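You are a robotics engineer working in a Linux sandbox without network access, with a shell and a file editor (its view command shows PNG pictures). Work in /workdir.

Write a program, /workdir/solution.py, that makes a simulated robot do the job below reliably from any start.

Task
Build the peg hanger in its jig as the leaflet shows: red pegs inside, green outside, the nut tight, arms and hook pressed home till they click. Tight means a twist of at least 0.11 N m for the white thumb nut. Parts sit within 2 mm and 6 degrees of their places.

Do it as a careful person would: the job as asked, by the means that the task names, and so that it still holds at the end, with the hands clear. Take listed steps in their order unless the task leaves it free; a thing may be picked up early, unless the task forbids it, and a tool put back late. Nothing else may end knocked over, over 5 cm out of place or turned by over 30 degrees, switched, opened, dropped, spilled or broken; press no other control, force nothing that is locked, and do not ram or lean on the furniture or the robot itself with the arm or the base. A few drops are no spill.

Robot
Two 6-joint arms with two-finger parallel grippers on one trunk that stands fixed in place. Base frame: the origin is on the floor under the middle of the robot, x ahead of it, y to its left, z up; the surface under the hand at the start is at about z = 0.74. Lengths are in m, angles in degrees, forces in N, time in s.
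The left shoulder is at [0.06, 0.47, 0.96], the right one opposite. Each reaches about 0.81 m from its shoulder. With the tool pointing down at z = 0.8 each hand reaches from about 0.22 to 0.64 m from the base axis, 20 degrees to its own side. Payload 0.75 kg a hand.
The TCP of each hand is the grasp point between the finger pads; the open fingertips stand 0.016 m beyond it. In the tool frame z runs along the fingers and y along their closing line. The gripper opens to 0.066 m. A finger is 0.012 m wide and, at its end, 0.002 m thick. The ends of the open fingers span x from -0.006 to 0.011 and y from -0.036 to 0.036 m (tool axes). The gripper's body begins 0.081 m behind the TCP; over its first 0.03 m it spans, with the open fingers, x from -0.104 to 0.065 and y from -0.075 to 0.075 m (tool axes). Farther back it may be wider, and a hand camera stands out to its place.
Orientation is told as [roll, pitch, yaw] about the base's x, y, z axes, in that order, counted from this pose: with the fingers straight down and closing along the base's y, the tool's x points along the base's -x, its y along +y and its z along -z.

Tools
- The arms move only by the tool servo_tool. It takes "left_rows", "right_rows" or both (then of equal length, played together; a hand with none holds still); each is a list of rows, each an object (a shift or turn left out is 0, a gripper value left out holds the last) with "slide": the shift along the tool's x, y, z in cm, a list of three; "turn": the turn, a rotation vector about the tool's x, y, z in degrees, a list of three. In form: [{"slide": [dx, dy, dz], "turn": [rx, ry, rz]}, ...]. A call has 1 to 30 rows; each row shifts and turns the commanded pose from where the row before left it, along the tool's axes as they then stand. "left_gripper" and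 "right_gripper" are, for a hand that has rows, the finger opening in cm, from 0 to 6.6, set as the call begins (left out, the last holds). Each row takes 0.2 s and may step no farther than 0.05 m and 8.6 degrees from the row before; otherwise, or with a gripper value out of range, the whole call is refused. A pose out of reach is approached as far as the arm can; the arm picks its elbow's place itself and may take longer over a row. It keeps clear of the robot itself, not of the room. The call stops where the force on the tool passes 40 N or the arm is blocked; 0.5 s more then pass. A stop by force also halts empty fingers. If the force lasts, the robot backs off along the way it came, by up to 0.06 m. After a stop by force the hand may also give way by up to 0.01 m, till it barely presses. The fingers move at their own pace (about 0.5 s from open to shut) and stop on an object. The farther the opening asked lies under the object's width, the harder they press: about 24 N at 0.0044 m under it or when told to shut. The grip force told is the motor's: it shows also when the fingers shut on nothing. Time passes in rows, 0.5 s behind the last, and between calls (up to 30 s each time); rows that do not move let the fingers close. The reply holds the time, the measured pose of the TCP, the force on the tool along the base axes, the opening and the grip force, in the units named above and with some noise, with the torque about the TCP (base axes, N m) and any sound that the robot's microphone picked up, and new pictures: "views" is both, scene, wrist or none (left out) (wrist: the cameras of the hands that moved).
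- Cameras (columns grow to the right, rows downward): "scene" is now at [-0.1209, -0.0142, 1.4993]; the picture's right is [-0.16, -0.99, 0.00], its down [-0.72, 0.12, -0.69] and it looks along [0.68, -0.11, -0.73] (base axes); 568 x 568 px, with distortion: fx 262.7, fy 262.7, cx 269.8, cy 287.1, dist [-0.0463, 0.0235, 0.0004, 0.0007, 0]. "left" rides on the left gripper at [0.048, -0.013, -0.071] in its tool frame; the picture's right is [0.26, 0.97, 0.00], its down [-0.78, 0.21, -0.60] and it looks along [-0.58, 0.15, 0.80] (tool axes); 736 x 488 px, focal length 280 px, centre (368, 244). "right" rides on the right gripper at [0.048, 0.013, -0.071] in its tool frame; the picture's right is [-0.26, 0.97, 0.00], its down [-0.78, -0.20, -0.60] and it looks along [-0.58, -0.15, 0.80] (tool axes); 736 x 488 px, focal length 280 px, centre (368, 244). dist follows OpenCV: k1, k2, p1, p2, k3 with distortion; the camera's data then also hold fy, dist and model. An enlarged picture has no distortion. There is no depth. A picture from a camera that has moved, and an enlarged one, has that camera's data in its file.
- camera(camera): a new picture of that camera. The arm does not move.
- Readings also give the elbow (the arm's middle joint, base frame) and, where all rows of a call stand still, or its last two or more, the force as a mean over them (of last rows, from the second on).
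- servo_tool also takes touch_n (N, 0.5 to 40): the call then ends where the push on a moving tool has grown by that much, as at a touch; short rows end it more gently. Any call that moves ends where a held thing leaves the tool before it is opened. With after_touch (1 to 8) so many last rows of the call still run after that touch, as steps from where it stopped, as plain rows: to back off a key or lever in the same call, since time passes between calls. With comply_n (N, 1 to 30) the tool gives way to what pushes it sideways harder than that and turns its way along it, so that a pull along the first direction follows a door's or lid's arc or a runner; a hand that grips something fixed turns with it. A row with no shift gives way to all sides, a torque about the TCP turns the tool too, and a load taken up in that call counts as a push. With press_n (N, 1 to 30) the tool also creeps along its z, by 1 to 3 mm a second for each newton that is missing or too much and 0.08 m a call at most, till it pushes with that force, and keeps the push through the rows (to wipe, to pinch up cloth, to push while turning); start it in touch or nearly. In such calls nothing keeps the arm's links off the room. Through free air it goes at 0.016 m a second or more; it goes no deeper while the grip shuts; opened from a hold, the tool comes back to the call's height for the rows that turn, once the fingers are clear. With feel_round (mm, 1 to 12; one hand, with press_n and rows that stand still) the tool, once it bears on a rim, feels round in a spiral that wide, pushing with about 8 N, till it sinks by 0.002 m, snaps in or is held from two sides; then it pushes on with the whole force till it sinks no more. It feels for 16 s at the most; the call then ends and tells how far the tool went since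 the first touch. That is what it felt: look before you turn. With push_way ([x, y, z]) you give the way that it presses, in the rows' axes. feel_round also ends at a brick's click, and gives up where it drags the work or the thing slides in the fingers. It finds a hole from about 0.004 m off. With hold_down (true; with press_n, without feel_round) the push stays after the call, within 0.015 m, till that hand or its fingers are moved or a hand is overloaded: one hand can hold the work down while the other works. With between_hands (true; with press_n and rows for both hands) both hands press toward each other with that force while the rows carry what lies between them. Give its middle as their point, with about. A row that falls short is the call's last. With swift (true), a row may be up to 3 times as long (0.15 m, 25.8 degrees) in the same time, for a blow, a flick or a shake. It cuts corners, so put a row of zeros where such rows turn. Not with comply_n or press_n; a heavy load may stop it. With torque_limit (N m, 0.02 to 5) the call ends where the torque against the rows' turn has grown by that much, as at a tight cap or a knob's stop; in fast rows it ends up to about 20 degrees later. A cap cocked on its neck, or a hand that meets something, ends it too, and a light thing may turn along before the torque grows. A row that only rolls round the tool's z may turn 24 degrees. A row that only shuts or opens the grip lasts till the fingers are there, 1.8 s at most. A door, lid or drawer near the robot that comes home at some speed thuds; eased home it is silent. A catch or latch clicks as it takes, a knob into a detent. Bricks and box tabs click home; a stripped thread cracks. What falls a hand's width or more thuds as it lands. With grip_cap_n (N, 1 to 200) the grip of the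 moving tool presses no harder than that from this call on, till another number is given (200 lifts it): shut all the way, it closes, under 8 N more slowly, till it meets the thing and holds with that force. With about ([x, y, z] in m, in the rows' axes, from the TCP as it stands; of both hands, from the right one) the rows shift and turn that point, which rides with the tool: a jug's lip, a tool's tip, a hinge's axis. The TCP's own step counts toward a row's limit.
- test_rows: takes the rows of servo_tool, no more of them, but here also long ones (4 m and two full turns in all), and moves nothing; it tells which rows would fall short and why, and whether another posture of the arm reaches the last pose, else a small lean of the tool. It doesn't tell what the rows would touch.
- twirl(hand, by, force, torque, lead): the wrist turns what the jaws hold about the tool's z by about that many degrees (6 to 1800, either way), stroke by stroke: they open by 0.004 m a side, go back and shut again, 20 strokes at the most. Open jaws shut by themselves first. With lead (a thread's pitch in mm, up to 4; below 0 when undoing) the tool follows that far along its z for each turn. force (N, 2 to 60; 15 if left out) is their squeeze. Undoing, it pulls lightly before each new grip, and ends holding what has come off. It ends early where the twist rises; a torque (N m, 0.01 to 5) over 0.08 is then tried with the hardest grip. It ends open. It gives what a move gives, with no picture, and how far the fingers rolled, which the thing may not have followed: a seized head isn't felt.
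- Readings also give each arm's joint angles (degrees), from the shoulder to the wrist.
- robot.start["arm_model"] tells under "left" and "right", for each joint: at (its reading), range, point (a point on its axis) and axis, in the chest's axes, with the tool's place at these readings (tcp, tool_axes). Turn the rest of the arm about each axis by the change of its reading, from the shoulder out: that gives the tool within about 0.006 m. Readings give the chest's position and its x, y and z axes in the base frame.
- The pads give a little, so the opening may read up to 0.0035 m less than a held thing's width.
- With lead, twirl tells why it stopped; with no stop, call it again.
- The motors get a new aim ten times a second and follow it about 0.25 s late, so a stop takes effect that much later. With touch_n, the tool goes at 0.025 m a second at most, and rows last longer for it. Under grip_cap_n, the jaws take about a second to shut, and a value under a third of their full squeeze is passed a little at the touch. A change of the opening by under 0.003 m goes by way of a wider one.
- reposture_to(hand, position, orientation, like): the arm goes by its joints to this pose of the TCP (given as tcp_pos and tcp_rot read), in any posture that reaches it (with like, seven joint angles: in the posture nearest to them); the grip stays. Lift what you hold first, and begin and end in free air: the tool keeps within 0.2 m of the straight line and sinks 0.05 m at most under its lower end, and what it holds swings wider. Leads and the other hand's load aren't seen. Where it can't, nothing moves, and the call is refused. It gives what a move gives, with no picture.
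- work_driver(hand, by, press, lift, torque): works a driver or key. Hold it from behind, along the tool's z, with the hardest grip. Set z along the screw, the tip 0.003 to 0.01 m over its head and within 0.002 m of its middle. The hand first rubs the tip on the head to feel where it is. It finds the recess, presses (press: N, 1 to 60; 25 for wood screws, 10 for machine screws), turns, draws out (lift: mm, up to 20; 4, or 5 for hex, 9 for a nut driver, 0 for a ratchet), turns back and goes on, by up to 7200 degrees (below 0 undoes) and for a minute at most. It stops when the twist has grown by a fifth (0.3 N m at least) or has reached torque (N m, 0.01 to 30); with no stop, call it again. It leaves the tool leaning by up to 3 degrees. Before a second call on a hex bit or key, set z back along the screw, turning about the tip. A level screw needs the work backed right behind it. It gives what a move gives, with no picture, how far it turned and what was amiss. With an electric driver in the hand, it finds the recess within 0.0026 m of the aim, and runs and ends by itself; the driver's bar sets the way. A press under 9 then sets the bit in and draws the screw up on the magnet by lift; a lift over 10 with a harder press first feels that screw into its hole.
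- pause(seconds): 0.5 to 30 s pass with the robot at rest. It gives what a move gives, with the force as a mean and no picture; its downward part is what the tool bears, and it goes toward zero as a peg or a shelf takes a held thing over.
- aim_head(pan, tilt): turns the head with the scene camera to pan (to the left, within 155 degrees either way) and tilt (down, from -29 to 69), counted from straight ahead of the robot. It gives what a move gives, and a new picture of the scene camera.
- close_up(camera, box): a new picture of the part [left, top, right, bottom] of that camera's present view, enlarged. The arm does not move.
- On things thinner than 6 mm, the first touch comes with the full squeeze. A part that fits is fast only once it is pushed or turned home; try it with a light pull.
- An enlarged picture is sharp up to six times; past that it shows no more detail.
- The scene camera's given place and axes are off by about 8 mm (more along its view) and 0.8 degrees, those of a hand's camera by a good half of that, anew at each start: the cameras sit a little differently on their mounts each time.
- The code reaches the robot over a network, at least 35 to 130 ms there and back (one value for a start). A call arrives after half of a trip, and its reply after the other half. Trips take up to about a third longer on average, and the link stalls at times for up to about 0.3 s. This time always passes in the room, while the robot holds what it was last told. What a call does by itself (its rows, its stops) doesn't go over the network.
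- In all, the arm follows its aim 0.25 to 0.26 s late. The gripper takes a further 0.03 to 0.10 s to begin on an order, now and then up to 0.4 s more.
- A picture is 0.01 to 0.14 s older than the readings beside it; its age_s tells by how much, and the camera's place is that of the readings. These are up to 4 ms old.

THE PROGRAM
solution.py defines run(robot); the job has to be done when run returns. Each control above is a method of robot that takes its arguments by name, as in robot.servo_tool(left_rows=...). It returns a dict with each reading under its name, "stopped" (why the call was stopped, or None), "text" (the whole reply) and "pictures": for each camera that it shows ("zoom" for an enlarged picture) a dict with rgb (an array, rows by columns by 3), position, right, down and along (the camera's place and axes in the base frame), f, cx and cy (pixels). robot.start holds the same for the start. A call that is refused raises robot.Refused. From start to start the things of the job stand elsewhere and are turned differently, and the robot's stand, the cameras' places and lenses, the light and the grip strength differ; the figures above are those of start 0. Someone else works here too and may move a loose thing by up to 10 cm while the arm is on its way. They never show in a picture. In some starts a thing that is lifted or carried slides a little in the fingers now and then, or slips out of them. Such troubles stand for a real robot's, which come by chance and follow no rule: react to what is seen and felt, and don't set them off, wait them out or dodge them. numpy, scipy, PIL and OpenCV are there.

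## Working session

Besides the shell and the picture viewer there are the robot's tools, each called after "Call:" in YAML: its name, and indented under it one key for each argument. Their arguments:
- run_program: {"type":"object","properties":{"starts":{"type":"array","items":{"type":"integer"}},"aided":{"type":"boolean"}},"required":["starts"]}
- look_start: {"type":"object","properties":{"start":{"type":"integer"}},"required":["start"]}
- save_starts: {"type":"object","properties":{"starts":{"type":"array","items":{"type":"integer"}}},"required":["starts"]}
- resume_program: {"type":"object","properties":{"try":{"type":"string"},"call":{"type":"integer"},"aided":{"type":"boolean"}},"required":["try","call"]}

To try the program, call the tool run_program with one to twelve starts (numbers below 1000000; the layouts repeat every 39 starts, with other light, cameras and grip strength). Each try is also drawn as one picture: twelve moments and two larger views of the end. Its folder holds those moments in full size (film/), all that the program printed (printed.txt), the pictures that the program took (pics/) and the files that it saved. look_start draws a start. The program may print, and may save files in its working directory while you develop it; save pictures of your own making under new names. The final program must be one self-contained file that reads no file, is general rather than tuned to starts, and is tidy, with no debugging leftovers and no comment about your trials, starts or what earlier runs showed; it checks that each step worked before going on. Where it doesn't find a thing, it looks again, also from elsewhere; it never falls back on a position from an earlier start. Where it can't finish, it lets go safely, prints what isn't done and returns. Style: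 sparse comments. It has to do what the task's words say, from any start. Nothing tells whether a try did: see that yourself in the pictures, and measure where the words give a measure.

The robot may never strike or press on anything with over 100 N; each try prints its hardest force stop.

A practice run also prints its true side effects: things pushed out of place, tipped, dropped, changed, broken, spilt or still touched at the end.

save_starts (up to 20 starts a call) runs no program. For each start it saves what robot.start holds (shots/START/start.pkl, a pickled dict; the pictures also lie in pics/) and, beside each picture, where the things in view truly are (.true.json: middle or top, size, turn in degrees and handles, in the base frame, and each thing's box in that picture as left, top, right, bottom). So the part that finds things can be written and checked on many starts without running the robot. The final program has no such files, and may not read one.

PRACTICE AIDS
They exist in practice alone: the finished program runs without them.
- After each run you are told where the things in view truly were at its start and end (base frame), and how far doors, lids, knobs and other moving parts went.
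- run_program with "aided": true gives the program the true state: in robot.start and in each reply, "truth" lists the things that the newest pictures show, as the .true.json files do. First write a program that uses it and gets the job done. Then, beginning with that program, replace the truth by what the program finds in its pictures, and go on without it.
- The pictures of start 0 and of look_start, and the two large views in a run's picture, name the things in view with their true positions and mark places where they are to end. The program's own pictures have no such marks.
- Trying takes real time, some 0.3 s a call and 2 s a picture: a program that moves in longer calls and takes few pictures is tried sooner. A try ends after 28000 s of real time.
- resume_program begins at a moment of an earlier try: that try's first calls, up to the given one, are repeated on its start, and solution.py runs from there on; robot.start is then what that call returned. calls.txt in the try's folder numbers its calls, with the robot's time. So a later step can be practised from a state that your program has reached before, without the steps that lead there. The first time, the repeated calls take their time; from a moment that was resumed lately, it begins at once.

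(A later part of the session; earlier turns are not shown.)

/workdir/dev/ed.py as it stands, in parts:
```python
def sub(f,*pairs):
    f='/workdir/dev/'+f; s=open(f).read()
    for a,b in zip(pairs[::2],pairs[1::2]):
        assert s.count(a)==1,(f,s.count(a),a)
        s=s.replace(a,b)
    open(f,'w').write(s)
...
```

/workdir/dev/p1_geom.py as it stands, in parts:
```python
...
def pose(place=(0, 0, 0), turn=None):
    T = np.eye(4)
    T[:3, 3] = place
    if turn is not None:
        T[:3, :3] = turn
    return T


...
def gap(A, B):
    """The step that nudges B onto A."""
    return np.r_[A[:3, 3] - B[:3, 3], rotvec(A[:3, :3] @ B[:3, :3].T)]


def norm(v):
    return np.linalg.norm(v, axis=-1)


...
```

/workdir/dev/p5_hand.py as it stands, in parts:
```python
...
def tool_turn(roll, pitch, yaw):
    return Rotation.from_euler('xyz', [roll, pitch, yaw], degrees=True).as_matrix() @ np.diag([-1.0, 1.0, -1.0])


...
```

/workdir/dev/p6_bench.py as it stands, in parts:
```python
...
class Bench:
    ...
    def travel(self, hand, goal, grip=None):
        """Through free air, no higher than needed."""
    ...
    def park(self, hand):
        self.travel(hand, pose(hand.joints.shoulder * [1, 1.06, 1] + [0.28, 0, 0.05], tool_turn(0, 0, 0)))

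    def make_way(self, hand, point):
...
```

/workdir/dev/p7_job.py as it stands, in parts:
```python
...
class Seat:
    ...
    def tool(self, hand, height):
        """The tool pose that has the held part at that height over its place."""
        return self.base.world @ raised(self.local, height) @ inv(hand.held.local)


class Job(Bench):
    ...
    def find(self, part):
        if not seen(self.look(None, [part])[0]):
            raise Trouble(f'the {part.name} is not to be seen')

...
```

```bash
cd /workdir/dev; cat p7_job.py; cat dbg.py e0.py mk.py view.py ed.py
```

```text
# ---------------------------------------------------------------- the job

SHOVE = spread([1.2, 1.2, 0], [0, 0, 0.4])
PITCH = 0.002
STROKE = 280 * DEG
TWIST = 0.22


def seen(fit):
    return fit is not None and fit >= 0.5


class Seat:
    """Where a part belongs on its base, and how far above that its leading end meets the rim."""

    def __init__(self, base, place, yaw, entry, turns=TURNS[:1]):
        self.base, self.local, self.entry = base, flat(np.array(place) * MM, yaw * DEG), entry * MM
        self.turns = turns

    @property
    def world(self):
        return self.base.world @ self.local

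    def height(self, part):
        return carry(inv(self.world) @ part.world, part.kind.tip)[2] - part.kind.tip[2]

    def tool(self, hand, height):
        """The tool pose that has the held part at that height over its place."""
        return self.base.world @ raised(self.local, height) @ inv(hand.held.local)


class Job(Bench):
    def __init__(self, robot):
        super().__init__(robot)
        self.board = Body('board', BOARD, WOOD, self.table, flat(Z * 0.009), spread(0, 0))
        self.rack = Body('rack', RACK, WOOD, self.table, flat(Z * 0.075), spread(0, 0))
        self.jig = Body('jig', JIG, WOOD, self.table, flat(Z * 0.091), spread(0, 0))
        self.hub = Body('hub', HUB, PURPLE, self.jig, np.eye(4), spread(0.1, 0.1))
        self.arms = [Part('arm', ARMS, WHITE, self.board, (-16, y, 12)) for y in (90, 30, -30, -90)]
        self.disc = Part('cover disc', DISCS, PURPLE, self.board, (-80, 80, 0))
        self.nut = Part('thumb nut', NUTS, WHITE, self.board, (-80, 0, 0))
        self.hook = Part('hook', HOOKS, PURPLE, self.board, (-80, -80, 0), -90)
        self.reds = [Part('red peg', PEGS, RED, self.rack, (-50, y, 0)) for y in (75, 25, -25, -75)]
        self.greens = [Part('green peg', PEGS, GREEN, self.rack, (30, y, 0)) for y in (75, 25, -25, -75)]
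        self.parts = [self.disc, *self.arms, self.nut, self.hook, *self.reds, *self.greens]
        self.todo = [*self.arms, self.disc, self.nut, *self.reds, *self.greens, self.hook]

    # ------------------------------------------------------------ finding

    def riders(self, holder):
        return [b for b in (self.hub, *self.parts) if b.parent is holder or b.parent.parent is holder
                or b.parent.parent and b.parent.parent.parent is holder]

    def survey(self):
        for hand in self.hands:
            hand.move(raised(hand.tool.world, max(0, 1.03 - hand.tool.place[2])))
            self.park(hand)
            if not self.calibrate(hand):
                raise Trouble(f'the {hand.name} camera does not show its fingers')
        self.snap(None)
        tiles = self.tiles()
        for holder in (self.board, self.rack, self.jig):
            parts = self.riders(holder)
            for place in self.locate(holder, parts, tiles):
                if holder is self.jig:
                    place = flat(place[:3, 3], wrap(heading(place[:3, 0]), np.pi / 2))
                holder.put(self.table, place, spread([8, 8, 0.3], [0.05, 0.05, 25 if holder is self.jig else 4]))
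                self.things += [holder, *parts]
                if np.mean([seen(fit) for fit in self.look(None, parts, holder=holder)]) > 0.5:
                    break
                del self.things[-1 - len(parts):]
            else:
                raise Trouble(f'the {holder.name} is not to be seen')
        for holder in (self.board, self.rack, self.jig):
            hand = min(self.hands, key=lambda hand: norm(hand.joints.shoulder - holder.place))
            self.travel(hand, self.viewing(hand, holder.place, 0.27, 0), OPEN)
            self.look(hand, self.riders(holder), holder=holder)
        for hand in self.hands:
            self.park(hand)

    def find(self, part):
        if not seen(self.look(None, [part])[0]):
            raise Trouble(f'the {part.name} is not to be seen')

    # ------------------------------------------------------------ carrying

    def pick(self, part, hand, hold):
        wide = min(part.kind.width + 14, OPEN)
        self.make_way(hand, part.place)
        self.travel(hand, raised(part.world @ hold, 0.05), OPEN)
        if not seen(self.look(hand, [part])[0]):
            raise Mishap(f'the {part.name} is not where it was')
        hand.move(raised(part.world @ hold, 0.02), grip=wide, rest=1)
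        self.look(hand, [part])
        hand.move(part.world @ hold, pace=0.008, rest=1)
        hand.settle(part.world @ hold, Z * 0.012, across=1.5, up=1.2)
        hand.grip(0, 3, grip_cap_n=200)
        part.parent.doubt(SHOVE * (part.parent is not self.table))
        if abs(hand.width - part.kind.width) > 4.5:
            raise Mishap(f'the {part.name} is not in the fingers')
        T = inv(hand.tool.world) @ part.world
        centre = carry(T, part.kind.pinch)
        line = unit(T[:3, :3] @ hold[:3, 1] if part.kind is ARMS else np.cross(T[:3, 2], np.cross(Y, T[:3, 2])))
        R = between(line, Y) @ T[:3, :3]
        part.put(hand.tool, pose(centre * [1, 0, 1] - R @ part.kind.pinch, R), spread([1, 0.4, 1], [1.5, 3, 1.5]))
        hand.held = part
        hand.move(raised(hand.tool.world, part.rise), pace=0.012, rest=1)
        part.rise = 0.025
        self.regard(hand)

    def regard(self, hand):
        """Sees how the held part sits in the fingers."""
        for size in (0.4, 2, 5):
            hand.held.doubt(spread([size, size / 3, size], [size, 3 * size, size]))
            if seen(self.look(hand, [hand.held])[0]):
                return True
        return False

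    def lay(self, hand, goal):
        part = hand.held
        self.make_way(hand, goal[:3, 3])
        self.travel(hand, raised(goal, 0.025) @ inv(part.local))
        self.regard(hand)
        tool = goal @ inv(part.local)
        hand.move(raised(tool, 0.005), pace=0.012, rest=1)
        hand.settle(raised(tool, 0.004), part.local[:3, 3], across=4, up=2)
        hand.move(raised(tool, -0.002), pace=0.004, free=False, rest=1)
        lying = pose(np.r_[part.place[:2], goal[2, 3]], goal[:3, :3])
        self.release(hand, self.table, inv(self.table.world) @ lying, spread([3, 3, 0.3], [0.4, 0.4, 4]))
        self.park(hand)

    def release(self, hand, parent, local, cov):
        part, hand.held = hand.held, None
        hand.grip(part.kind.width + 10, 3)
        part.put(parent, local, cov)
        hand.move(raised(hand.tool.world, 0.09 if part.kind is HOOKS else 0.05), pace=0.015)

    def relay(self, part, seat, middle=0.0):
        _, hand, hold, goal = self.best_relay(part, seat.world @ seat.turns, seat.entry + 0.015, middle)
        if hand is None:
            raise Trouble(f'there is no way to grip the {part.name}')
        self.pick(part, hand, hold)
        self.lay(hand, goal)

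    def fetch(self, part, seat):
        """Gets the part into a hand that can take it to its seat, by way of the table if need be."""
        for _ in range(4):
            self.find(part)
            cost, hand, hold, goal = self.best_carry(part, part.world, part.rise, seat.world @ seat.turns,
                                                     seat.entry + 0.015)
            if cost < 25:
                seat.local = inv(seat.base.world) @ goal
                self.pick(part, hand, hold)
                return hand
            self.relay(part, seat)
        raise Trouble(f'the {part.name} cannot be brought to its place')

    # ------------------------------------------------------------ fitting

    def observe(self, part, seat, hand):
        """Both hands' cameras on the part and on what lies round its seat."""
        mouth = carry(seat.world, part.kind.tip + Z * seat.entry)
        around = [b for b in self.riders(self.jig) if b is not part and b.mesh.distance(carry(inv(b.world), [mouth])) < 0.03]
        points = np.vstack([carry(part.world, part.mesh.skin), mouth + 0.035 * np.vstack([np.eye(3), -np.eye(3)])])
        return [self.look(eye, [*around, part], points)[-1] for eye in (hand, self.other(hand))]

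    def enter(self, hand, seat):
        """Brings the held part's leading end into its seat."""
        part, place = hand.held, seat.world[:3, 3]
        self.make_way(hand, place)
        self.travel(hand, seat.tool(hand, seat.entry + 0.018))
        self.watch(self.other(hand), place)
        self.regard(hand)
        self.observe(part, seat, hand)
        for attempt in range(8):
            hand.move(seat.tool(hand, seat.entry + 0.005), pace=0.005, free=not attempt, rest=1)
            part.doubt(spread(0.3, 0.8))
            if not any(map(seen, self.observe(part, seat, hand))):
                self.regard(hand)
            tip = carry(part.local, part.kind.tip)
            hand.settle(seat.tool(hand, seat.entry + 0.004), tip, across=1.0, up=1.8)
            below = seat.tool(hand, seat.entry - 0.005)
            hand.move(below, pace=0.002, free=False, rest=1)
            for _ in range(5):
                if seat.height(part) < seat.entry - 0.0025:
                    return
                hand.trim(np.r_[1.5 * hand.miss(below, tip)[:2], -0.001, 0, 0, 0], tip)
        raise Mishap(f'the {part.name} does not go in')

    def click(self, hand, seat):
        self.sounds = ''
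        for force in (3, 8, 14, 20):
            hand.push(seat.tool(hand, 0), force=force)
            if 'snap' in self.sounds:
                break
        seat.height(hand.held)
        hand.push(hand.tool.world, force=0)
        if 'snap' not in self.sounds:
            raise Mishap(f'the {hand.held.name} does not click')

    def lower(self, hand, seat, stop):
        part = hand.held
        for height in np.linspace(seat.entry, stop - 0.002, int((seat.entry - stop) / 0.015) + 2)[1:]:
            hand.move(seat.tool(hand, height), pace=0.004, free=False, rest=1)
            seat.height(part)

    def fit(self, part, seat):
        hand = self.fetch(part, seat)
        self.enter(hand, seat)
        if part.kind in (ARMS, HOOKS):
            self.click(hand, seat)
        else:
            self.lower(hand, seat, 0.0115 * (part is self.nut))
        height = seat.height(part) * (part is self.nut)
        self.release(hand, seat.base, raised(seat.local, height), spread([0.5, 0.5, 1], 1.5 if part.kind is PEGS else 0.6))
        self.jig.doubt(SHOVE)
        fits = self.observe(part, seat, hand)
        seat.height(part)
        if not any(map(seen, fits)):
            raise Mishap(f'the {part.name} is not seated')
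        if part is self.nut:
            self.tighten(hand, seat)
        self.todo.remove(part)
        self.park(hand)

    # ------------------------------------------------------------ the nut

    def spindle(self, hand, roll):
        """The tool pose with the pads on the nut and the last joint at `roll`; it leans no more than reach demands."""
        pads = np.array([0.003, 0, 0.016])
        pads = inv(pose(pads, between(Z, pads - hand.joints.wrist)))
        place = carry(self.nut.world, Z * 0.004)
        out = unit((place - hand.joints.shoulder) * [1, 1, 0])
        for lean in np.arange(0, 12, 0.25) * DEG:
            axis = pose(place, between(-Z, out * np.tan(lean) - self.hub.world[:3, 2]) @ tool_turn(0, 0, 0))
            q, spare = hand.joints.guess(axis @ pads)
            if spare > 0.017:
                break
        return axis @ flat((0, 0, 0), roll - q[5] + hand.joints.offsets[5]) @ pads

    def tighten(self, hand, seat):
        def twist(reply):
            return -np.array(reply[hand.name + '_ft_torque']) @ hand.tool.world[:3, 2]

        start, wide, idle, near = -STROKE / 2, NUTS.width + 14, [], False
        self.travel(hand, raised(self.spindle(hand, start), 0.025), wide)
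        for _ in range(20):
            rolls = np.linspace(hand.joints.q[5], start, 5)[1:]
            hand.move(*[self.spindle(hand, roll) for roll in rolls], pace=0.01, rest=2)
            self.jig.doubt(SHOVE * 0.3)
            self.nut.doubt(spread([0.1, 0.1, 0.8], 0))
            if not any(map(seen, self.observe(self.nut, seat, hand))):
                raise Mishap('the thumb nut is out of sight')
            turn = min((seat.height(self.nut) - 0.0005) / PITCH * 2 * np.pi, STROKE)
            hand.settle(self.spindle(hand, start), Z * 0.014, across=1.5, up=1.5)
            if turn > 40 * DEG and not near:
                hand.grip(0, 3, grip_cap_n=12)
                reply = hand.push(*[raised(self.spindle(hand, start + t), -PITCH * t / (2 * np.pi))
                                    for t in np.linspace(0, turn, 5)], force=2, pace=0.01, rest=0, torque_limit=0.1)
                near = bool(reply['stopped'])
                idle += [] if near else [twist(reply)]
                self.nut.correct(np.r_[-Z * PITCH * (hand.joints.q[5] - start) / (2 * np.pi), 0, 0, 0])
            else:
                hand.grip(0, 3, grip_cap_n=200)
                roll, last, near = start, 0, False
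                while roll < STROKE / 2 and norm(hand.miss(self.spindle(hand, roll), Z * 0.014)[:2]) < 0.0045:
                    roll += (8 if last < 0.06 else 4) * DEG
                    now = twist(hand.push(self.spindle(hand, roll), force=1, rest=0)) - np.median(idle or 0.1)
                    if now > TWIST and last > 0.7 * TWIST:
                        hand.grip(wide, 2)
                        hand.move(raised(hand.tool.world, 0.05), pace=0.015)
                        return
                    last = now
            hand.push(self.spindle(hand, hand.joints.q[5]), force=0, rest=0)
            hand.grip(wide, 2)
        raise Mishap('the thumb nut does not get tight')

    # ------------------------------------------------------------ the leaflet's steps

    def seat_for(self, part):
        yaws = (0, 90, -90, 180)
        if part.kind is ARMS:
            yaw = yaws[self.arms.index(part)]
            return Seat(self.hub, rot(Z * yaw * DEG) @ X * 20, yaw, 12)
        if part.kind is PEGS:
            k, x = (self.reds.index(part), 52) if part.colour == RED else (self.greens.index(part), 104)
            return Seat(self.arms[k], (x, 0, 9), -yaws[k], 58, TURNS[::12])
        if part is self.hook:
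            return Seat(self.hub, (0, 0, 33), -90, 15)
        return Seat(self.hub, (0, 0, 9), 0, 39, TURNS) if part is self.disc else Seat(self.hub, (0, 0, 20), 0, 28, TURNS)

    def build(self):
        self.survey()
        self.relay(self.hook, self.seat_for(self.hook), -0.15)
        while self.todo:
            self.fit(self.todo[0], self.seat_for(self.todo[0]))


# ======== dev only
import pickle, time, os
np.set_printoptions(precision=1, suppress=True, linewidth=220)
LOG, OUT, T0 = [], open('trace.txt', 'w'), time.time()
def say(*a):
    print('%4d' % len(LOG), *a, file=OUT); OUT.flush()
def show6(d): return '%s mm %s deg' % (d[:3] / MM, d[3:] / DEG)
class Logged:
    def __init__(s, robot): s.r = robot; s.start = robot.start; s.Refused = getattr(robot, 'Refused', Exception)
    def __getattr__(s, name):
        def f(**kw):
            t = time.time(); r = getattr(s.r, name)(**kw)
            LOG.append(dict(name=name, kw=kw, wall=time.time() - t, reply={k: (v if k != 'pictures' else {c: {a: b for a, b in p.items() if a != 'rgb'} for c, p in v.items()}) for k, v in r.items()}))
            odd = [k + ': ' + str(v) for k, v in r.items() if k not in s.start and 'mean force' not in k and 'allow a turn' not in k and k != 'truth']
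            if name not in ('camera', 'close_up') and (odd or r['stopped']): say('   !!', name, odd, r['stopped'])
            return r
        return f
_track = track
def track(pic, camera, body, bodies, riders=()):
    before, G = body.belief.relative(body, camera)
    TRACKS.append(dict(n=len(LOG), wood=pic.wood, cov=G @ body.belief.cov @ G.T, body=item(body, camera), riders=[item(b, camera) for b in riders], others=[item(b, camera) for b in bodies if b is not body and b not in riders]))
    fit = _track(pic, camera, body, bodies, riders)
    T, G = body.belief.relative(body, camera)
    say('   see', pic.source, body.name, None if fit is None else round(fit, 2), show6(gap(T, before)), )
    TRACKS[-1].update(fit=fit, after=T)
    if not hasattr(pic, 'seen'): pic.seen = []
    pic.seen.append((body, fit)); PENDING[:] = [pic, camera, list(bodies), len(LOG)]
    draw()
    return fit
PENDING, TRACKS = [], []
def item(b, camera): return b.name, MESHES.get(id(b.mesh)) or ('fingers', WIDTHS.get(id(b.mesh))), inv(camera.world) @ b.world, b.colour
def draw():
    pic, camera, bodies, n = PENDING
    bodies = [b for b, _ in pic.seen] + [b for b in bodies if all(b is not c for c, _ in pic.seen)]
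    pic.scene = [(b.mesh, inv(camera.world) @ b.world, b.colour) for b in bodies]; SCENES[n] = ([(b.name, b.mesh is b.mesh and (MESHES.get(id(b.mesh)) or ('fingers', WIDTHS.get(id(b.mesh)))), T, c) for b, (m, T, c) in zip(bodies, pic.scene)], [f for _, f in pic.seen], pic.wood)
SCENES, WIDTHS = {}, {}
MESHES = {id(v): k for k, v in list(globals().items()) if isinstance(v, Mesh)}
_fingers = fingers
def fingers(w):
    m = _fingers(w); WIDTHS[id(m)] = w; return m
_snap = Bench.snap
def snap(s, hand, *a):
    p = _snap(s, hand, *a); p.source = hand.name if hand else 'scene'; return p
Bench.snap = snap
def wrap_hand(name):
    f = getattr(Hand, name)
    def g(s, *a, **k):
        q0 = s.joints.q; r = f(s, *a, **k)
        if name == 'send': LOG[-1].update(hand=s.name, aim=s.aim.copy(), q=s.joints.q.copy(), q0=q0, sag=s.sag(s.joints.q)); return r
        d = gap(s.tool.world, a[-1]) if name in ('move', 'push') else -s.miss(a[0], a[1] if len(a) > 1 else np.zeros(3)) if name == 'settle' else None
        say(s.name, name, r if name == 'settle' else '', 'at', s.tool.place / MM, '' if d is None else 'err ' + show6(d), 'w %.1f' % s.width, 'F', s.force, 'Tz %.2f' % (np.array(LOG[-1]['reply'].get(s.name + '_ft_torque', Z * 0)) @ s.tool.world[:3, 2]), ('asked ' + str(a[0][:3] / MM)) if name == 'trim' else '')
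        return r
    setattr(Hand, name, g)
for n_ in ('send', 'move', 'settle', 'push', 'grip', 'trim'): wrap_hand(n_)
def truth(job):
    for b in job.things:
        W = b.world; say('  est', b.name, carry(W, b.mesh.middle) / MM, 'yaw %.1f tilt %.1f' % (heading(W[:3, 0]) / DEG, slant(W[:3, 2]) / DEG))
    for h in job.hands: say('  ', h.name, 'offsets', h.joints.offsets / DEG, 'mount', show6(gap(h.camera.local, h.mount)))
def run(robot):
    r = Logged(robot); job = restore(r) if CKPT else Job(r)
    try: main(job)
    except Exception:
        import traceback; say(traceback.format_exc()); print(len(LOG), traceback.format_exc().splitlines()[-1])
    finally:
        truth(job); say('wall', time.time() - T0, 'cpu', time.process_time())
        pickle.dump((LOG, SCENES, {k: v for k, v in robot.start.items()}), open('log.pkl', 'wb')); pickle.dump(TRACKS, open('tracks.pkl', 'wb'))

def tell(name, plan, part):
    cost, hand, hold, goal = plan
    say('PLAN', name, round(cost, 1), hand and hand.name, *(() if hand is None else ('pick lean %.0f yaw %.0f' % (slant(-(part.world @ hold)[:3, 2]) / DEG, heading(-(part.world @ hold)[:3, 0]) / DEG), 'goal', goal[:3, 3] / MM, 'yaw %.0f' % (heading(goal[:3, 0]) / DEG), 'lean %.0f' % (slant(-(goal @ hold)[:3, 2]) / DEG))))
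def dump(j, name):
    F = j.belief.frames; ix = lambda f: None if f is None else F.index(f)
    pickle.dump(dict(start=j.robot.start, frames=[(ix(f.parent), f.local, {k: v for k, v in vars(f).items() if isinstance(v, (int, float, bool, str))}) for f in F], cov=j.belief.cov, things=[ix(t) for t in j.things], wood=j.wood, todo=[ix(t) for t in j.todo],
                     hands=[(h.aim, ix(h.held), h.joints.q, h.joints.offsets) for h in j.hands]), open(name + '.ckpt', 'wb'))
    say('CKPT', name)
def restore(r):
    s = pickle.load(open(CKPT, 'rb')); now = r.start; r.start = s['start']; j = Job(r); F = j.belief.frames; at = lambda i: None if i is None else F[i]
    for f, (p, local, extra) in zip(F, s['frames']): f.parent, f.local = at(p), local; vars(f).update(extra)
    j.belief.cov, j.things, j.wood = s['cov'], [F[i] for i in s['things']], s['wood']
    j.todo = [F[i] for i in s['todo']]
    for h, (aim, held, q, offsets) in zip(j.hands, s['hands']):
        h.aim, h.held, h.joints.q, h.joints.offsets = aim, at(held), q, offsets; h.joints.correct(0)
        if 'left_width' in now: h.read(now)
    return j
CKPT = None
_height = Seat.height
def height(s, part):
    h = _height(s, part); T = inv(s.world) @ part.world
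    say('REL', part.name, 'tip', (carry(T, part.kind.tip) - part.kind.tip) / MM, 'turn', rotvec(T) / DEG); return h
Seat.height = height
def announce(cls, name):
    f = getattr(cls, name)
    def g(s, *a, **k):
        if name == 'fit': dump(s, 'step%02d' % (15 - len(s.todo)))
        say('>>', name.upper(), *[getattr(x, 'name', '') for x in a])
        r = f(s, *a, **k)
        return r
    setattr(cls, name, g)
for n_ in ('fit', 'pick', 'lay', 'enter', 'click', 'lower', 'tighten', 'find'): announce(Job, n_)
_pick = Job.pick
def pick(s, part, hand, hold):
    T = part.world @ hold; say('PLAN', part.name, hand.name, 'at', part.place / MM, 'lean %.0f yaw %.0f' % (slant(-T[:3, 2]) / DEG, heading(-T[:3, 0]) / DEG)); return _pick(s, part, hand, hold)
Job.pick = pick
def main(j):
    j.build()
import sys,glob
src=''.join(open(f).read() for f in sorted(glob.glob('/workdir/dev/p[0-9]_*.py')))
if len(sys.argv)>1: src+=open('/workdir/dev/dbg.py').read()+open('/workdir/dev/%s.py'%sys.argv[1]).read()
open('/workdir/solution.py','w').write(src); compile(src,'solution.py','exec'); print(src.count('\n'),'lines')
# view.py RUN cols scale n n n ...   (n: call number in trace.txt; 'c' suffix = class view, 'r' = raw)
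import sys,os
for f in ('p1_geom','p2_vision','p3_things','tools'): exec(open('/workdir/dev/%s.py'%f).read())
def files(run):
    LOG,SC,start=pickle.load(open(run+'/log.pkl','rb')); F=sorted((f for f in glob.glob(run+'/pics/*.png') if not os.path.basename(f).startswith('000')),key=lambda f:int(os.path.basename(f).split('_')[0]))
    k=0; out={}; F=F[len(F)-sum(bool(e['reply'].get('pictures')) for e in LOG):]
    for i,e in enumerate(LOG):
        if e['reply'].get('pictures'):
            if k<len(F): out[i+1]=F[k]
            k+=1
    assert k==len(F),(k,len(F))
    return LOG,SC,start,out
def rundir(a): return a if os.path.isdir(a) else sorted(glob.glob('/workdir/runs/*%s_start%s'%tuple(a.split('/'))))[-1]
if __name__=='__main__':
    LOG,SC,start,F=files(rundir(sys.argv[1])); ims=[]; scale=float(sys.argv[3])
    for a in sys.argv[4:]:
        n=max(k for k in F if k<=int(a.rstrip('cr'))); sc=SC.get(n); p=load_pic(F[n],sc and sc[2])
        if a[-1]=='c': im=classview(p)
        elif a[-1]=='r' or not sc: im=p.raw
        else:
            scene=[(globals()[m] if isinstance(m,str) else fingers(m[1] or 66),T,c) for _,m,T,c in sc[0]]
            im=overlay(p,scene,range(len(sc[1])),spacing=2.5 if scale>=1 else 1.2)
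        im=cv2.resize(im,None,fx=scale,fy=scale,interpolation=cv2.INTER_AREA); cv2.putText(im,a,(4,14),0,0.5,(255,255,0),1); ims.append(im)
    save(ims,int(sys.argv[2]))
def sub(f,*pairs):
    f='/workdir/dev/'+f; s=open(f).read()
    for a,b in zip(pairs[::2],pairs[1::2]):
        assert s.count(a)==1,(f,s.count(a),a)
        s=s.replace(a,b)
    open(f,'w').write(s)
def swap(f,start,end,new):
    f='/workdir/dev/'+f; s=open(f).read(); assert s.count(start)==1,(s.count(start),start); a=s.index(start); b=s.index(end,a+1) if end else len(s)
    open(f,'w').write(s[:a]+new+s[b:])
```

```bash
cd /workdir; for s in 0 1 2 3; do echo == $s; grep -v "  est" runs/013_start$s/trace.txt | tail -32 | cut -c1-190 | head -18; done; ls runs/013_start0 runs/013_start0/film; cat dev/tools.py
```

```text
== 0
 147 REL arm tip [-0.  -0.2  0.1] turn [-1.1  0.1 -0.8]
 148 right move  at [ 338.3 -497.9 1011.2] err [-1.7  0.2  1. ] mm [ 0.4 -0.8 -0.5] deg w 23.0 F [ 3.6 -0.3  0.8] Tz -0.02 
 148 CKPT step02
 148 >> FIT arm 
 148 >> FIND arm
 149    see scene arm None [0. 0. 0.] mm [0. 0. 0.] deg
 149 Traceback (most recent call last):
  File "solution.py", line 1427, in run
    try: main(job)
         ~~~~^^^^^
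  File "solution.py", line 1471, in main
    j.build()
    ~~~~~~~^^
  File "solution.py", line 1364, in build
    self.fit(self.todo[0], self.seat_for(self.todo[0]))
    ~~~~~~~~^^^^^^^^^^^^^^^^^^^^^^^^^^^^^^^^^^^^^^^^^^^
  File "solution.py", line 1462, in g
    r = f(s, *a, **k)
== 1
 149 REL arm tip [-0.1 -0.2  0.2] turn [-1.3  0.2 -0.2]
 150 right move  at [ 336.4 -499.2 1009.7] err [-3.7 -1.1 -0.3] mm [-0.3 -0.1 -0.2] deg w 22.8 F [ 3.3 -0.1  0.9] Tz -0.03 
 150 CKPT step02
 150 >> FIT arm 
 150 >> FIND arm
 151    see scene arm None [0. 0. 0.] mm [0. 0. 0.] deg
 151 Traceback (most recent call last):
  File "solution.py", line 1427, in run
    try: main(job)
         ~~~~^^^^^
  File "solution.py", line 1471, in main
    j.build()
    ~~~~~~~^^
  File "solution.py", line 1364, in build
    self.fit(self.todo[0], self.seat_for(self.todo[0]))
    ~~~~~~~~^^^^^^^^^^^^^^^^^^^^^^^^^^^^^^^^^^^^^^^^^^^
  File "solution.py", line 1462, in g
    r = f(s, *a, **k)
== 2
 142 REL arm tip [-0.1 -0.2  0.1] turn [-1.1  0.1 -0.1]
 143 right move  at [ 337.9 -498.4 1011.8] err [-2.  -0.2  2. ] mm [-0.  -0.6 -0.5] deg w 22.7 F [ 3.6 -0.   0.9] Tz -0.10 
 143 CKPT step02
 143 >> FIT arm 
 143 >> FIND arm
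 144    see scene arm None [0. 0. 0.] mm [0. 0. 0.] deg
 144 Traceback (most recent call last):
  File "solution.py", line 1427, in run
    try: main(job)
         ~~~~^^^^^
  File "solution.py", line 1471, in main
    j.build()
    ~~~~~~~^^
  File "solution.py", line 1364, in build
    self.fit(self.todo[0], self.seat_for(self.todo[0]))
    ~~~~~~~~^^^^^^^^^^^^^^^^^^^^^^^^^^^^^^^^^^^^^^^^^^^
  File "solution.py", line 1462, in g
    r = f(s, *a, **k)
== 3
 168 REL arm tip [-0.1 -0.2  0.1] turn [-1.1  0.1 -0.2]
 169 right move  at [ 338.2 -496.5 1009.2] err [-1.8  1.7 -0.8] mm [ 0.1 -0.4 -0.6] deg w 22.9 F [ 4.1 -0.4  1.4] Tz -0.04 
 169 CKPT step02
 169 >> FIT arm 
 169 >> FIND arm
 170    see scene arm None [0. 0. 0.] mm [0. 0. 0.] deg
 170 Traceback (most recent call last):
  File "solution.py", line 1427, in run
    try: main(job)
         ~~~~^^^^^
  File "solution.py", line 1471, in main
    j.build()
    ~~~~~~~^^
  File "solution.py", line 1364, in build
    self.fit(self.todo[0], self.seat_for(self.todo[0]))
    ~~~~~~~~^^^^^^^^^^^^^^^^^^^^^^^^^^^^^^^^^^^^^^^^^^^
  File "solution.py", line 1462, in g
    r = f(s, *a, **k)
runs/013_start0:
calls.txt
film
film.png
log.pkl
pics
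printed.txt
solution.py
step00.ckpt
step01.ckpt
step02.ckpt
trace.txt
tracks.pkl

runs/013_start0/film:
00_0s.png
01_17s.png
02_28s.png
03_52s.png
04_70s.png
05_89s.png
06_103s.png
07_123s.png
08_153s.png
09_180s.png
10_204s.png
11_237s.png
import json, pickle, glob
from PIL import Image
def load_pic(path, wood=None):
    d=json.load(open(path.replace('.png','.json'))); d['rgb']=np.array(Image.open(path).convert('RGB'))
    p=Picture(d,wood); p.raw=d['rgb']; p.path=path; return p
def overlay(pic, scene, wanted=None, scale=1, spacing=3):
    E=Edges(pic,scene,range(len(scene)) if wanted is None else wanted,spacing/scale)
    im=cv2.resize(pic.raw,None,fx=scale,fy=scale,interpolation=cv2.INTER_CUBIC)
    for p,o in zip(E.pixels,E.outline):
        x,y=(p*scale).astype(int); im[y,x]=(0,255,0) if o else (0,255,255)
    return im
def save(ims, cols=2, name='a'):
    h=max(i.shape[0] for i in ims); w=max(i.shape[1] for i in ims)
    W=np.zeros((h*((len(ims)+cols-1)//cols),w*cols,3),np.uint8)
    for k,i in enumerate(ims): W[k//cols*h:k//cols*h+i.shape[0],k%cols*w:k%cols*w+i.shape[1]]=i
    Image.fromarray(W).save('/workdir/tmp/%s.png'%name)
def classview(pic):
    pal=np.array([[0,0,0],[200,0,255],[255,255,255],[255,0,0],[0,255,0],[0,0,160],[0,0,0]],np.float32)
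    return np.clip(pic.colours@pal,0,255).astype(np.uint8)
def shift_to_mask(pic, scene, colours, reach=0.2):
    s=4; L=paint(pic,scene,s); col=np.array([c for _,_,c in scene]+[0])[L]
    R=int(reach*pic.f/s); tot=0
    for c in colours:
        m=cv2.resize(pic.colours[...,c],L.shape[::-1],interpolation=cv2.INTER_AREA)-0.4
        m=m*(1-cv2.resize(pic.colours[...,BLACK],L.shape[::-1],interpolation=cv2.INTER_AREA))
        tot=tot+cv2.matchTemplate(np.pad(m,R),(col==c).astype(np.float32),cv2.TM_CCORR)
    y,x=np.unravel_index(tot.argmax(),tot.shape)
    return np.array([x-R,y-R])*s
np.set_printoptions(precision=2,suppress=True,linewidth=200)
```

View /workdir/start0/pics/000_scene.png

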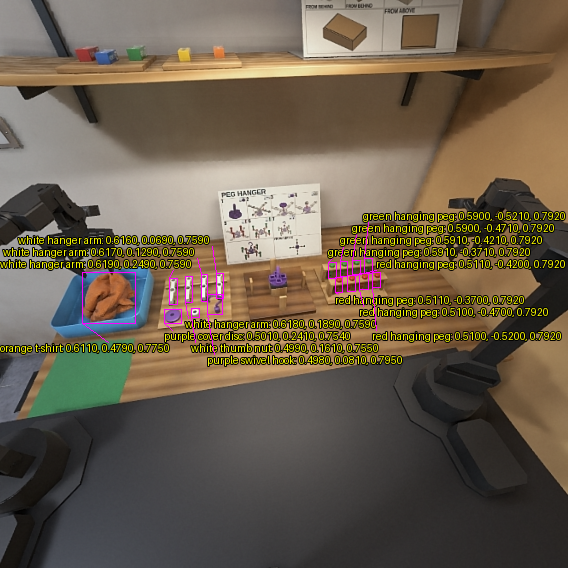

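```bash
cd /workdir/dev; python3 view.py 013/0 2 0.9 149 149r; ls ../runs/013_start0/; cat ../runs/013_start0/calls.txt | tail -3 | cut -c1-300
```

```text
calls.txt
film
film.png
log.pkl
pics
printed.txt
solution.py
step00.ckpt
step01.ckpt
step02.ckpt
trace.txt
tracks.pkl
147 231.0 s close_up
148 236.9 s servo_tool
149 236.9 s close_up
```

View /workdir/tmp/a.png

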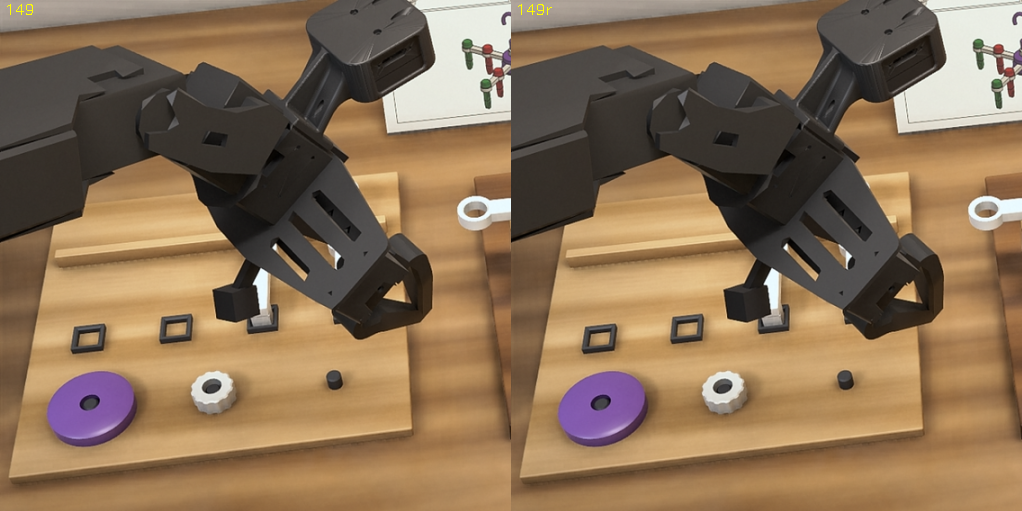

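View /workdir/runs/013_start0/film.png

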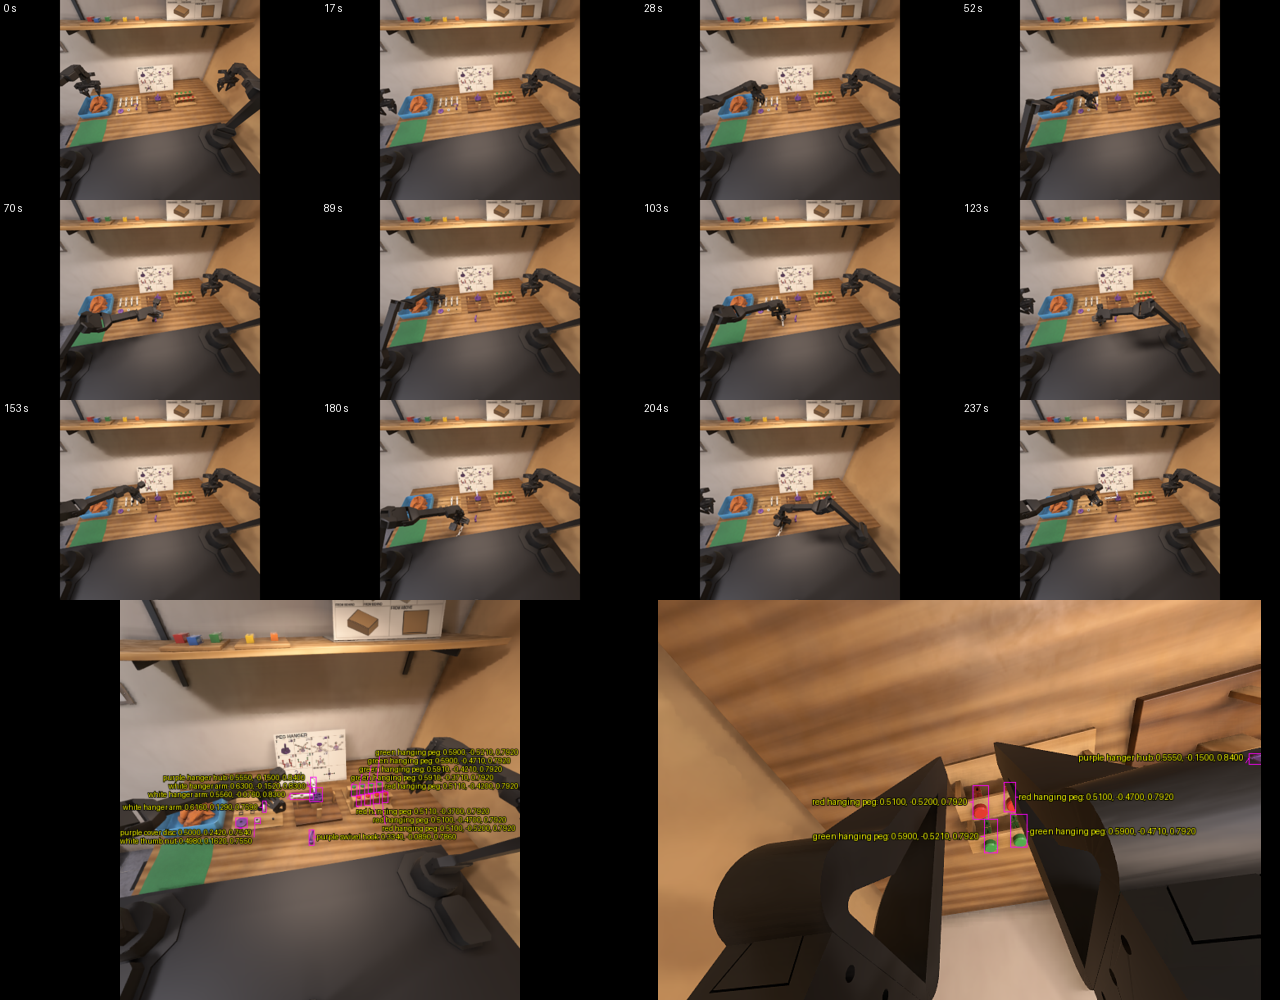

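```bash
cd /workdir/dev; python3 - <<'E'
from ed import *
sub('p6_bench.py','''        self.travel(hand, pose(hand.joints.shoulder * [1, 1.06, 1] + [0.28, 0, 0.05], tool_turn(0, 0, 0)))
''','''        goal = pose(hand.joints.shoulder * [1, 1.06, 1] + [0.28, 0, 0.05], tool_turn(0, 0, 0))
        if norm(gap(goal, hand.tool.world)) > 0.08:
            self.travel(hand, goal)
''')
sub('p7_job.py','''    def find(self, part):
''','''    def find(self, part):
        for hand in self.hands:
            if norm((hand.tool.place - part.place)[:2]) < 0.3:
                self.park(hand)
''')
E
python3 mk.py e0
```

```text
1476 lines
```

Call:
run_program:
  starts: [0,1,2,3]

```text
start 0: the program ran to its end; ended at 1232 s after 742 calls; force stops 0; side effects: hanger hub was pushed out of place; picture: runs/014_start0/film.png
truly, at the start (base frame, m): white hanger arm middle [0.619, 0.249, 0.759], turned -1.0 degrees; red hanging peg middle [0.511, -0.37, 0.792], turned -91.0 degrees; green hanging peg middle [0.591, -0.371, 0.792], turned -91.0 degrees; white hanger arm middle [0.618, 0.189, 0.759], turned -1.0 degrees; red hanging peg middle [0.511, -0.42, 0.792], turned -91.0 degrees; green hanging peg middle [0.591, -0.421, 0.792], turned -91.0 degrees; white hanger arm middle [0.617, 0.129, 0.759], turned -1.0 degrees; red hanging peg middle [0.51, -0.47, 0.792], turned -91.0 degrees; green hanging peg middle [0.59, -0.471, 0.792], turned -91.0 degrees; white hanger arm middle [0.616, 0.069, 0.759], turned -1.0 degrees; red hanging peg middle [0.51, -0.52, 0.792], turned -91.0 degrees; green hanging peg middle [0.59, -0.521, 0.792], turned -91.0 degrees; purple cover disc middle [0.501, 0.241, 0.754], turned 89.0 degrees; white thumb nut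 middle [0.499, 0.161, 0.755], turned 89.0 degrees; purple swivel hook middle [0.498, 0.081, 0.795], turned -91.0 degrees; orange t-shirt middle [0.611, 0.479, 0.775], its own corners (two of the hem, then the upper outer ends) [[0.583, 0.445, 0.746], [0.594, 0.503, 0.745], [0.579, 0.565, 0.745], [0.648, 0.431, 0.745]], the middle of its top edge [0.627, 0.535, 0.766], 20% lying open
truly, at the end (base frame, m): white hanger arm middle [0.601, -0.061, 0.804], turned 24.0 degrees; red hanging peg middle [0.599, -0.066, 0.793], turned -74.0 degrees; green hanging peg middle [0.646, -0.047, 0.789], turned -73.0 degrees; white hanger arm middle [0.502, -0.029, 0.792], turned 118.0 degrees; red hanging peg middle [0.504, -0.037, 0.788], turned 108.0 degrees; green hanging peg middle [0.48, 0.008, 0.771], turned -32.0 degrees; white hanger arm middle [0.567, -0.152, 0.845], turned -62.0 degrees; red hanging peg middle [0.566, -0.152, 0.844], turned -85.0 degrees; green hanging peg middle [0.589, -0.197, 0.851], turned 129.0 degrees; white hanger arm middle [0.467, -0.121, 0.832], turned -156.0 degrees; red hanging peg middle [0.469, -0.124, 0.82], turned -103.0 degrees; green hanging peg middle [0.354, -0.09, 0.748], turned 158.0 degrees; purple cover disc middle [0.535, -0.084, 0.833], turned 171.0 degrees; white thumb nut middle [0.535, -0.08, 0.844], turned 150.0 degrees; purple swivel hook middle [0.331, -0.09, 0.786], turned -27.0 degrees; purple hanger hub middle [0.534, -0.086, 0.828], turned -62.0 degrees
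742 <run_path>.Mishap: the green peg is not seated

start 1: the program ran to its end; ended at 1345 s after 828 calls; force stops 0; side effects: none; picture: runs/014_start1/film.png
truly, at the start (base frame, m): white hanger arm middle [0.616, 0.241, 0.759], turned 2.0 degrees; red hanging peg middle [0.52, -0.376, 0.792], turned -90.0 degrees; green hanging peg middle [0.6, -0.376, 0.792], turned -90.0 degrees; white hanger arm middle [0.618, 0.181, 0.759], turned 2.0 degrees; red hanging peg middle [0.52, -0.426, 0.792], turned -90.0 degrees; green hanging peg middle [0.6, -0.426, 0.792], turned -90.0 degrees; white hanger arm middle [0.619, 0.121, 0.759], turned 2.0 degrees; red hanging peg middle [0.52, -0.476, 0.792], turned -90.0 degrees; green hanging peg middle [0.6, -0.476, 0.792], turned -90.0 degrees; white hanger arm middle [0.621, 0.061, 0.759], turned 2.0 degrees; red hanging peg middle [0.519, -0.526, 0.792], turned -90.0 degrees; green hanging peg middle [0.599, -0.526, 0.792], turned -90.0 degrees; purple cover disc middle [0.498, 0.227, 0.754], turned 92.0 degrees; white thumb nut middle [0.5, 0.147, 0.755], turned 92.0 degrees; purple swivel hook middle [0.502, 0.067, 0.795], turned -88.0 degrees; peg board middle [0.57, -0.451, 0.777], turned -90.0 degrees
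truly, at the end (base frame, m): white hanger arm middle [0.63, -0.15, 0.83], turned 0.0 degrees; red hanging peg middle [0.628, -0.149, 0.817], turned -88.0 degrees; green hanging peg middle [0.68, -0.149, 0.817], turned -90.0 degrees; white hanger arm middle [0.555, -0.076, 0.83], turned 91.0 degrees; red hanging peg middle [0.556, -0.078, 0.817], turned 94.0 degrees; green hanging peg middle [0.555, -0.027, 0.817], turned -89.0 degrees; white hanger arm middle [0.557, -0.225, 0.83], turned -89.0 degrees; red hanging peg middle [0.557, -0.222, 0.817], turned -89.0 degrees; green hanging peg middle [0.558, -0.274, 0.817], turned 93.0 degrees; white hanger arm middle [0.481, -0.151, 0.83], turned -180.0 degrees; red hanging peg middle [0.484, -0.15, 0.817], turned -92.0 degrees; green hanging peg middle [0.432, -0.152, 0.817], turned -90.0 degrees; purple cover disc middle [0.556, -0.15, 0.845], turned 6.0 degrees; white thumb nut middle [0.556, -0.15, 0.857], turned -133.0 degrees; purple swivel hook middle [0.556, -0.15, 0.913], turned -90.0 degrees; purple hanger hub middle [0.556, -0.15, 0.84], turned -90.0 degrees

start 2: the program ran to its end; ended at 1104 s after 619 calls; force stops 0; side effects: none; picture: runs/014_start2/film.png
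truly, at the start (base frame, m): white hanger arm middle [0.62, 0.255, 0.759], turned -4.0 degrees; red hanging peg middle [0.521, -0.367, 0.792], turned -94.0 degrees; green hanging peg middle [0.601, -0.374, 0.792], turned -94.0 degrees; white hanger arm middle [0.615, 0.195, 0.759], turned -4.0 degrees; red hanging peg middle [0.517, -0.417, 0.792], turned -94.0 degrees; green hanging peg middle [0.597, -0.423, 0.792], turned -94.0 degrees; white hanger arm middle [0.611, 0.135, 0.759], turned -4.0 degrees; red hanging peg middle [0.513, -0.467, 0.792], turned -94.0 degrees; green hanging peg middle [0.593, -0.473, 0.792], turned -94.0 degrees; white hanger arm middle [0.607, 0.075, 0.759], turned -4.0 degrees; red hanging peg middle [0.509, -0.517, 0.792], turned -94.0 degrees; green hanging peg middle [0.589, -0.523, 0.792], turned -94.0 degrees; purple cover disc middle [0.501, 0.253, 0.754], turned 86.0 degrees; white thumb nut middle [0.495, 0.174, 0.755], turned 86.0 degrees; purple swivel hook middle [0.489, 0.094, 0.795], turned -94.0 degrees; orange t-shirt middle [0.611, 0.479, 0.775], its own corners (two of the hem, then the upper outer ends) [[0.583, 0.445, 0.746], [0.594, 0.503, 0.745], [0.579, 0.565, 0.745], [0.648, 0.431, 0.745]], the middle of its top edge [0.627, 0.535, 0.766], 20% lying open
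truly, at the end (base frame, m): white hanger arm middle [0.633, -0.148, 0.83], turned 0.0 degrees; red hanging peg middle [0.63, -0.148, 0.817], turned -88.0 degrees; green hanging peg middle [0.601, -0.373, 0.792], turned -95.0 degrees; white hanger arm middle [0.559, -0.073, 0.83], turned 90.0 degrees; red hanging peg middle [0.559, -0.075, 0.817], turned -89.0 degrees; green hanging peg middle [0.597, -0.423, 0.792], turned -95.0 degrees; white hanger arm middle [0.559, -0.222, 0.83], turned -89.0 degrees; red hanging peg middle [0.559, -0.219, 0.817], turned -90.0 degrees; green hanging peg middle [0.593, -0.473, 0.792], turned -95.0 degrees; white hanger arm middle [0.484, -0.147, 0.83], turned 180.0 degrees; red hanging peg middle [0.5, -0.102, 0.767], turned -8.0 degrees; green hanging peg middle [0.589, -0.523, 0.792], turned -95.0 degrees; purple cover disc middle [0.558, -0.147, 0.845], turned -89.0 degrees; white thumb nut middle [0.558, -0.148, 0.857], turned 137.0 degrees; purple swivel hook middle [0.359, -0.094, 0.786], turned -90.0 degrees; purple hanger hub middle [0.558, -0.148, 0.84], turned -90.0 degrees
619 <run_path>.Mishap: the red peg is not seated

start 3: the program ran to its end; ended at 471 s after 278 calls; force stops 0; side effects: none; picture: runs/014_start3/film.png
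truly, at the start (base frame, m): white hanger arm middle [0.614, 0.245, 0.759], turned 0.0 degrees; red hanging peg middle [0.524, -0.375, 0.792], turned -89.0 degrees; green hanging peg middle [0.604, -0.374, 0.792], turned -89.0 degrees; white hanger arm middle [0.614, 0.185, 0.759], turned 0.0 degrees; red hanging peg middle [0.525, -0.425, 0.792], turned -89.0 degrees; green hanging peg middle [0.605, -0.424, 0.792], turned -89.0 degrees; white hanger arm middle [0.614, 0.125, 0.759], turned 0.0 degrees; red hanging peg middle [0.525, -0.475, 0.792], turned -89.0 degrees; green hanging peg middle [0.605, -0.474, 0.792], turned -89.0 degrees; white hanger arm middle [0.614, 0.065, 0.759], turned 0.0 degrees; red hanging peg middle [0.526, -0.525, 0.792], turned -89.0 degrees; green hanging peg middle [0.606, -0.524, 0.792], turned -89.0 degrees; purple cover disc middle [0.495, 0.235, 0.754], turned 90.0 degrees; white thumb nut middle [0.495, 0.155, 0.755], turned 90.0 degrees; purple swivel hook middle [0.495, 0.075, 0.795], turned -90.0 degrees; purple hanger hub middle [0.555, -0.15, 0.84], turned -90.0 degrees
truly, at the end (base frame, m): white hanger arm middle [0.63, -0.149, 0.83], turned 1.0 degrees; red hanging peg middle [0.524, -0.375, 0.792], turned -89.0 degrees; green hanging peg middle [0.604, -0.374, 0.792], turned -89.0 degrees; white hanger arm middle [0.555, -0.075, 0.83], turned 90.0 degrees; green hanging peg middle [0.605, -0.424, 0.792], turned -89.0 degrees; white hanger arm middle [0.555, -0.224, 0.83], turned -90.0 degrees; green hanging peg middle [0.605, -0.474, 0.792], turned -89.0 degrees; white hanger arm middle [0.481, -0.151, 0.83], turned -179.0 degrees; red hanging peg middle [0.526, -0.525, 0.792], turned -89.0 degrees; green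 hanging peg middle [0.606, -0.524, 0.792], turned -89.0 degrees; purple cover disc middle [0.255, 0.009, 0.745], turned 176.0 degrees; white thumb nut middle [0.494, 0.155, 0.755], turned 90.0 degrees; purple swivel hook middle [0.327, -0.082, 0.786], turned -29.0 degrees; dish cloth middle [0.316, 0.494, 0.74], its own corners [[0.189, 0.624, 0.741], [0.184, 0.375, 0.741], [0.437, 0.368, 0.741], [0.441, 0.617, 0.741]], 100% lying open; hanger jig middle [0.555, -0.15, 0.785], turned -90.0 degrees; purple hanger hub middle [0.555, -0.15, 0.84], turned -90.0 degrees
278 <run_path>.Mishap: the cover disc is not in the fingers
```

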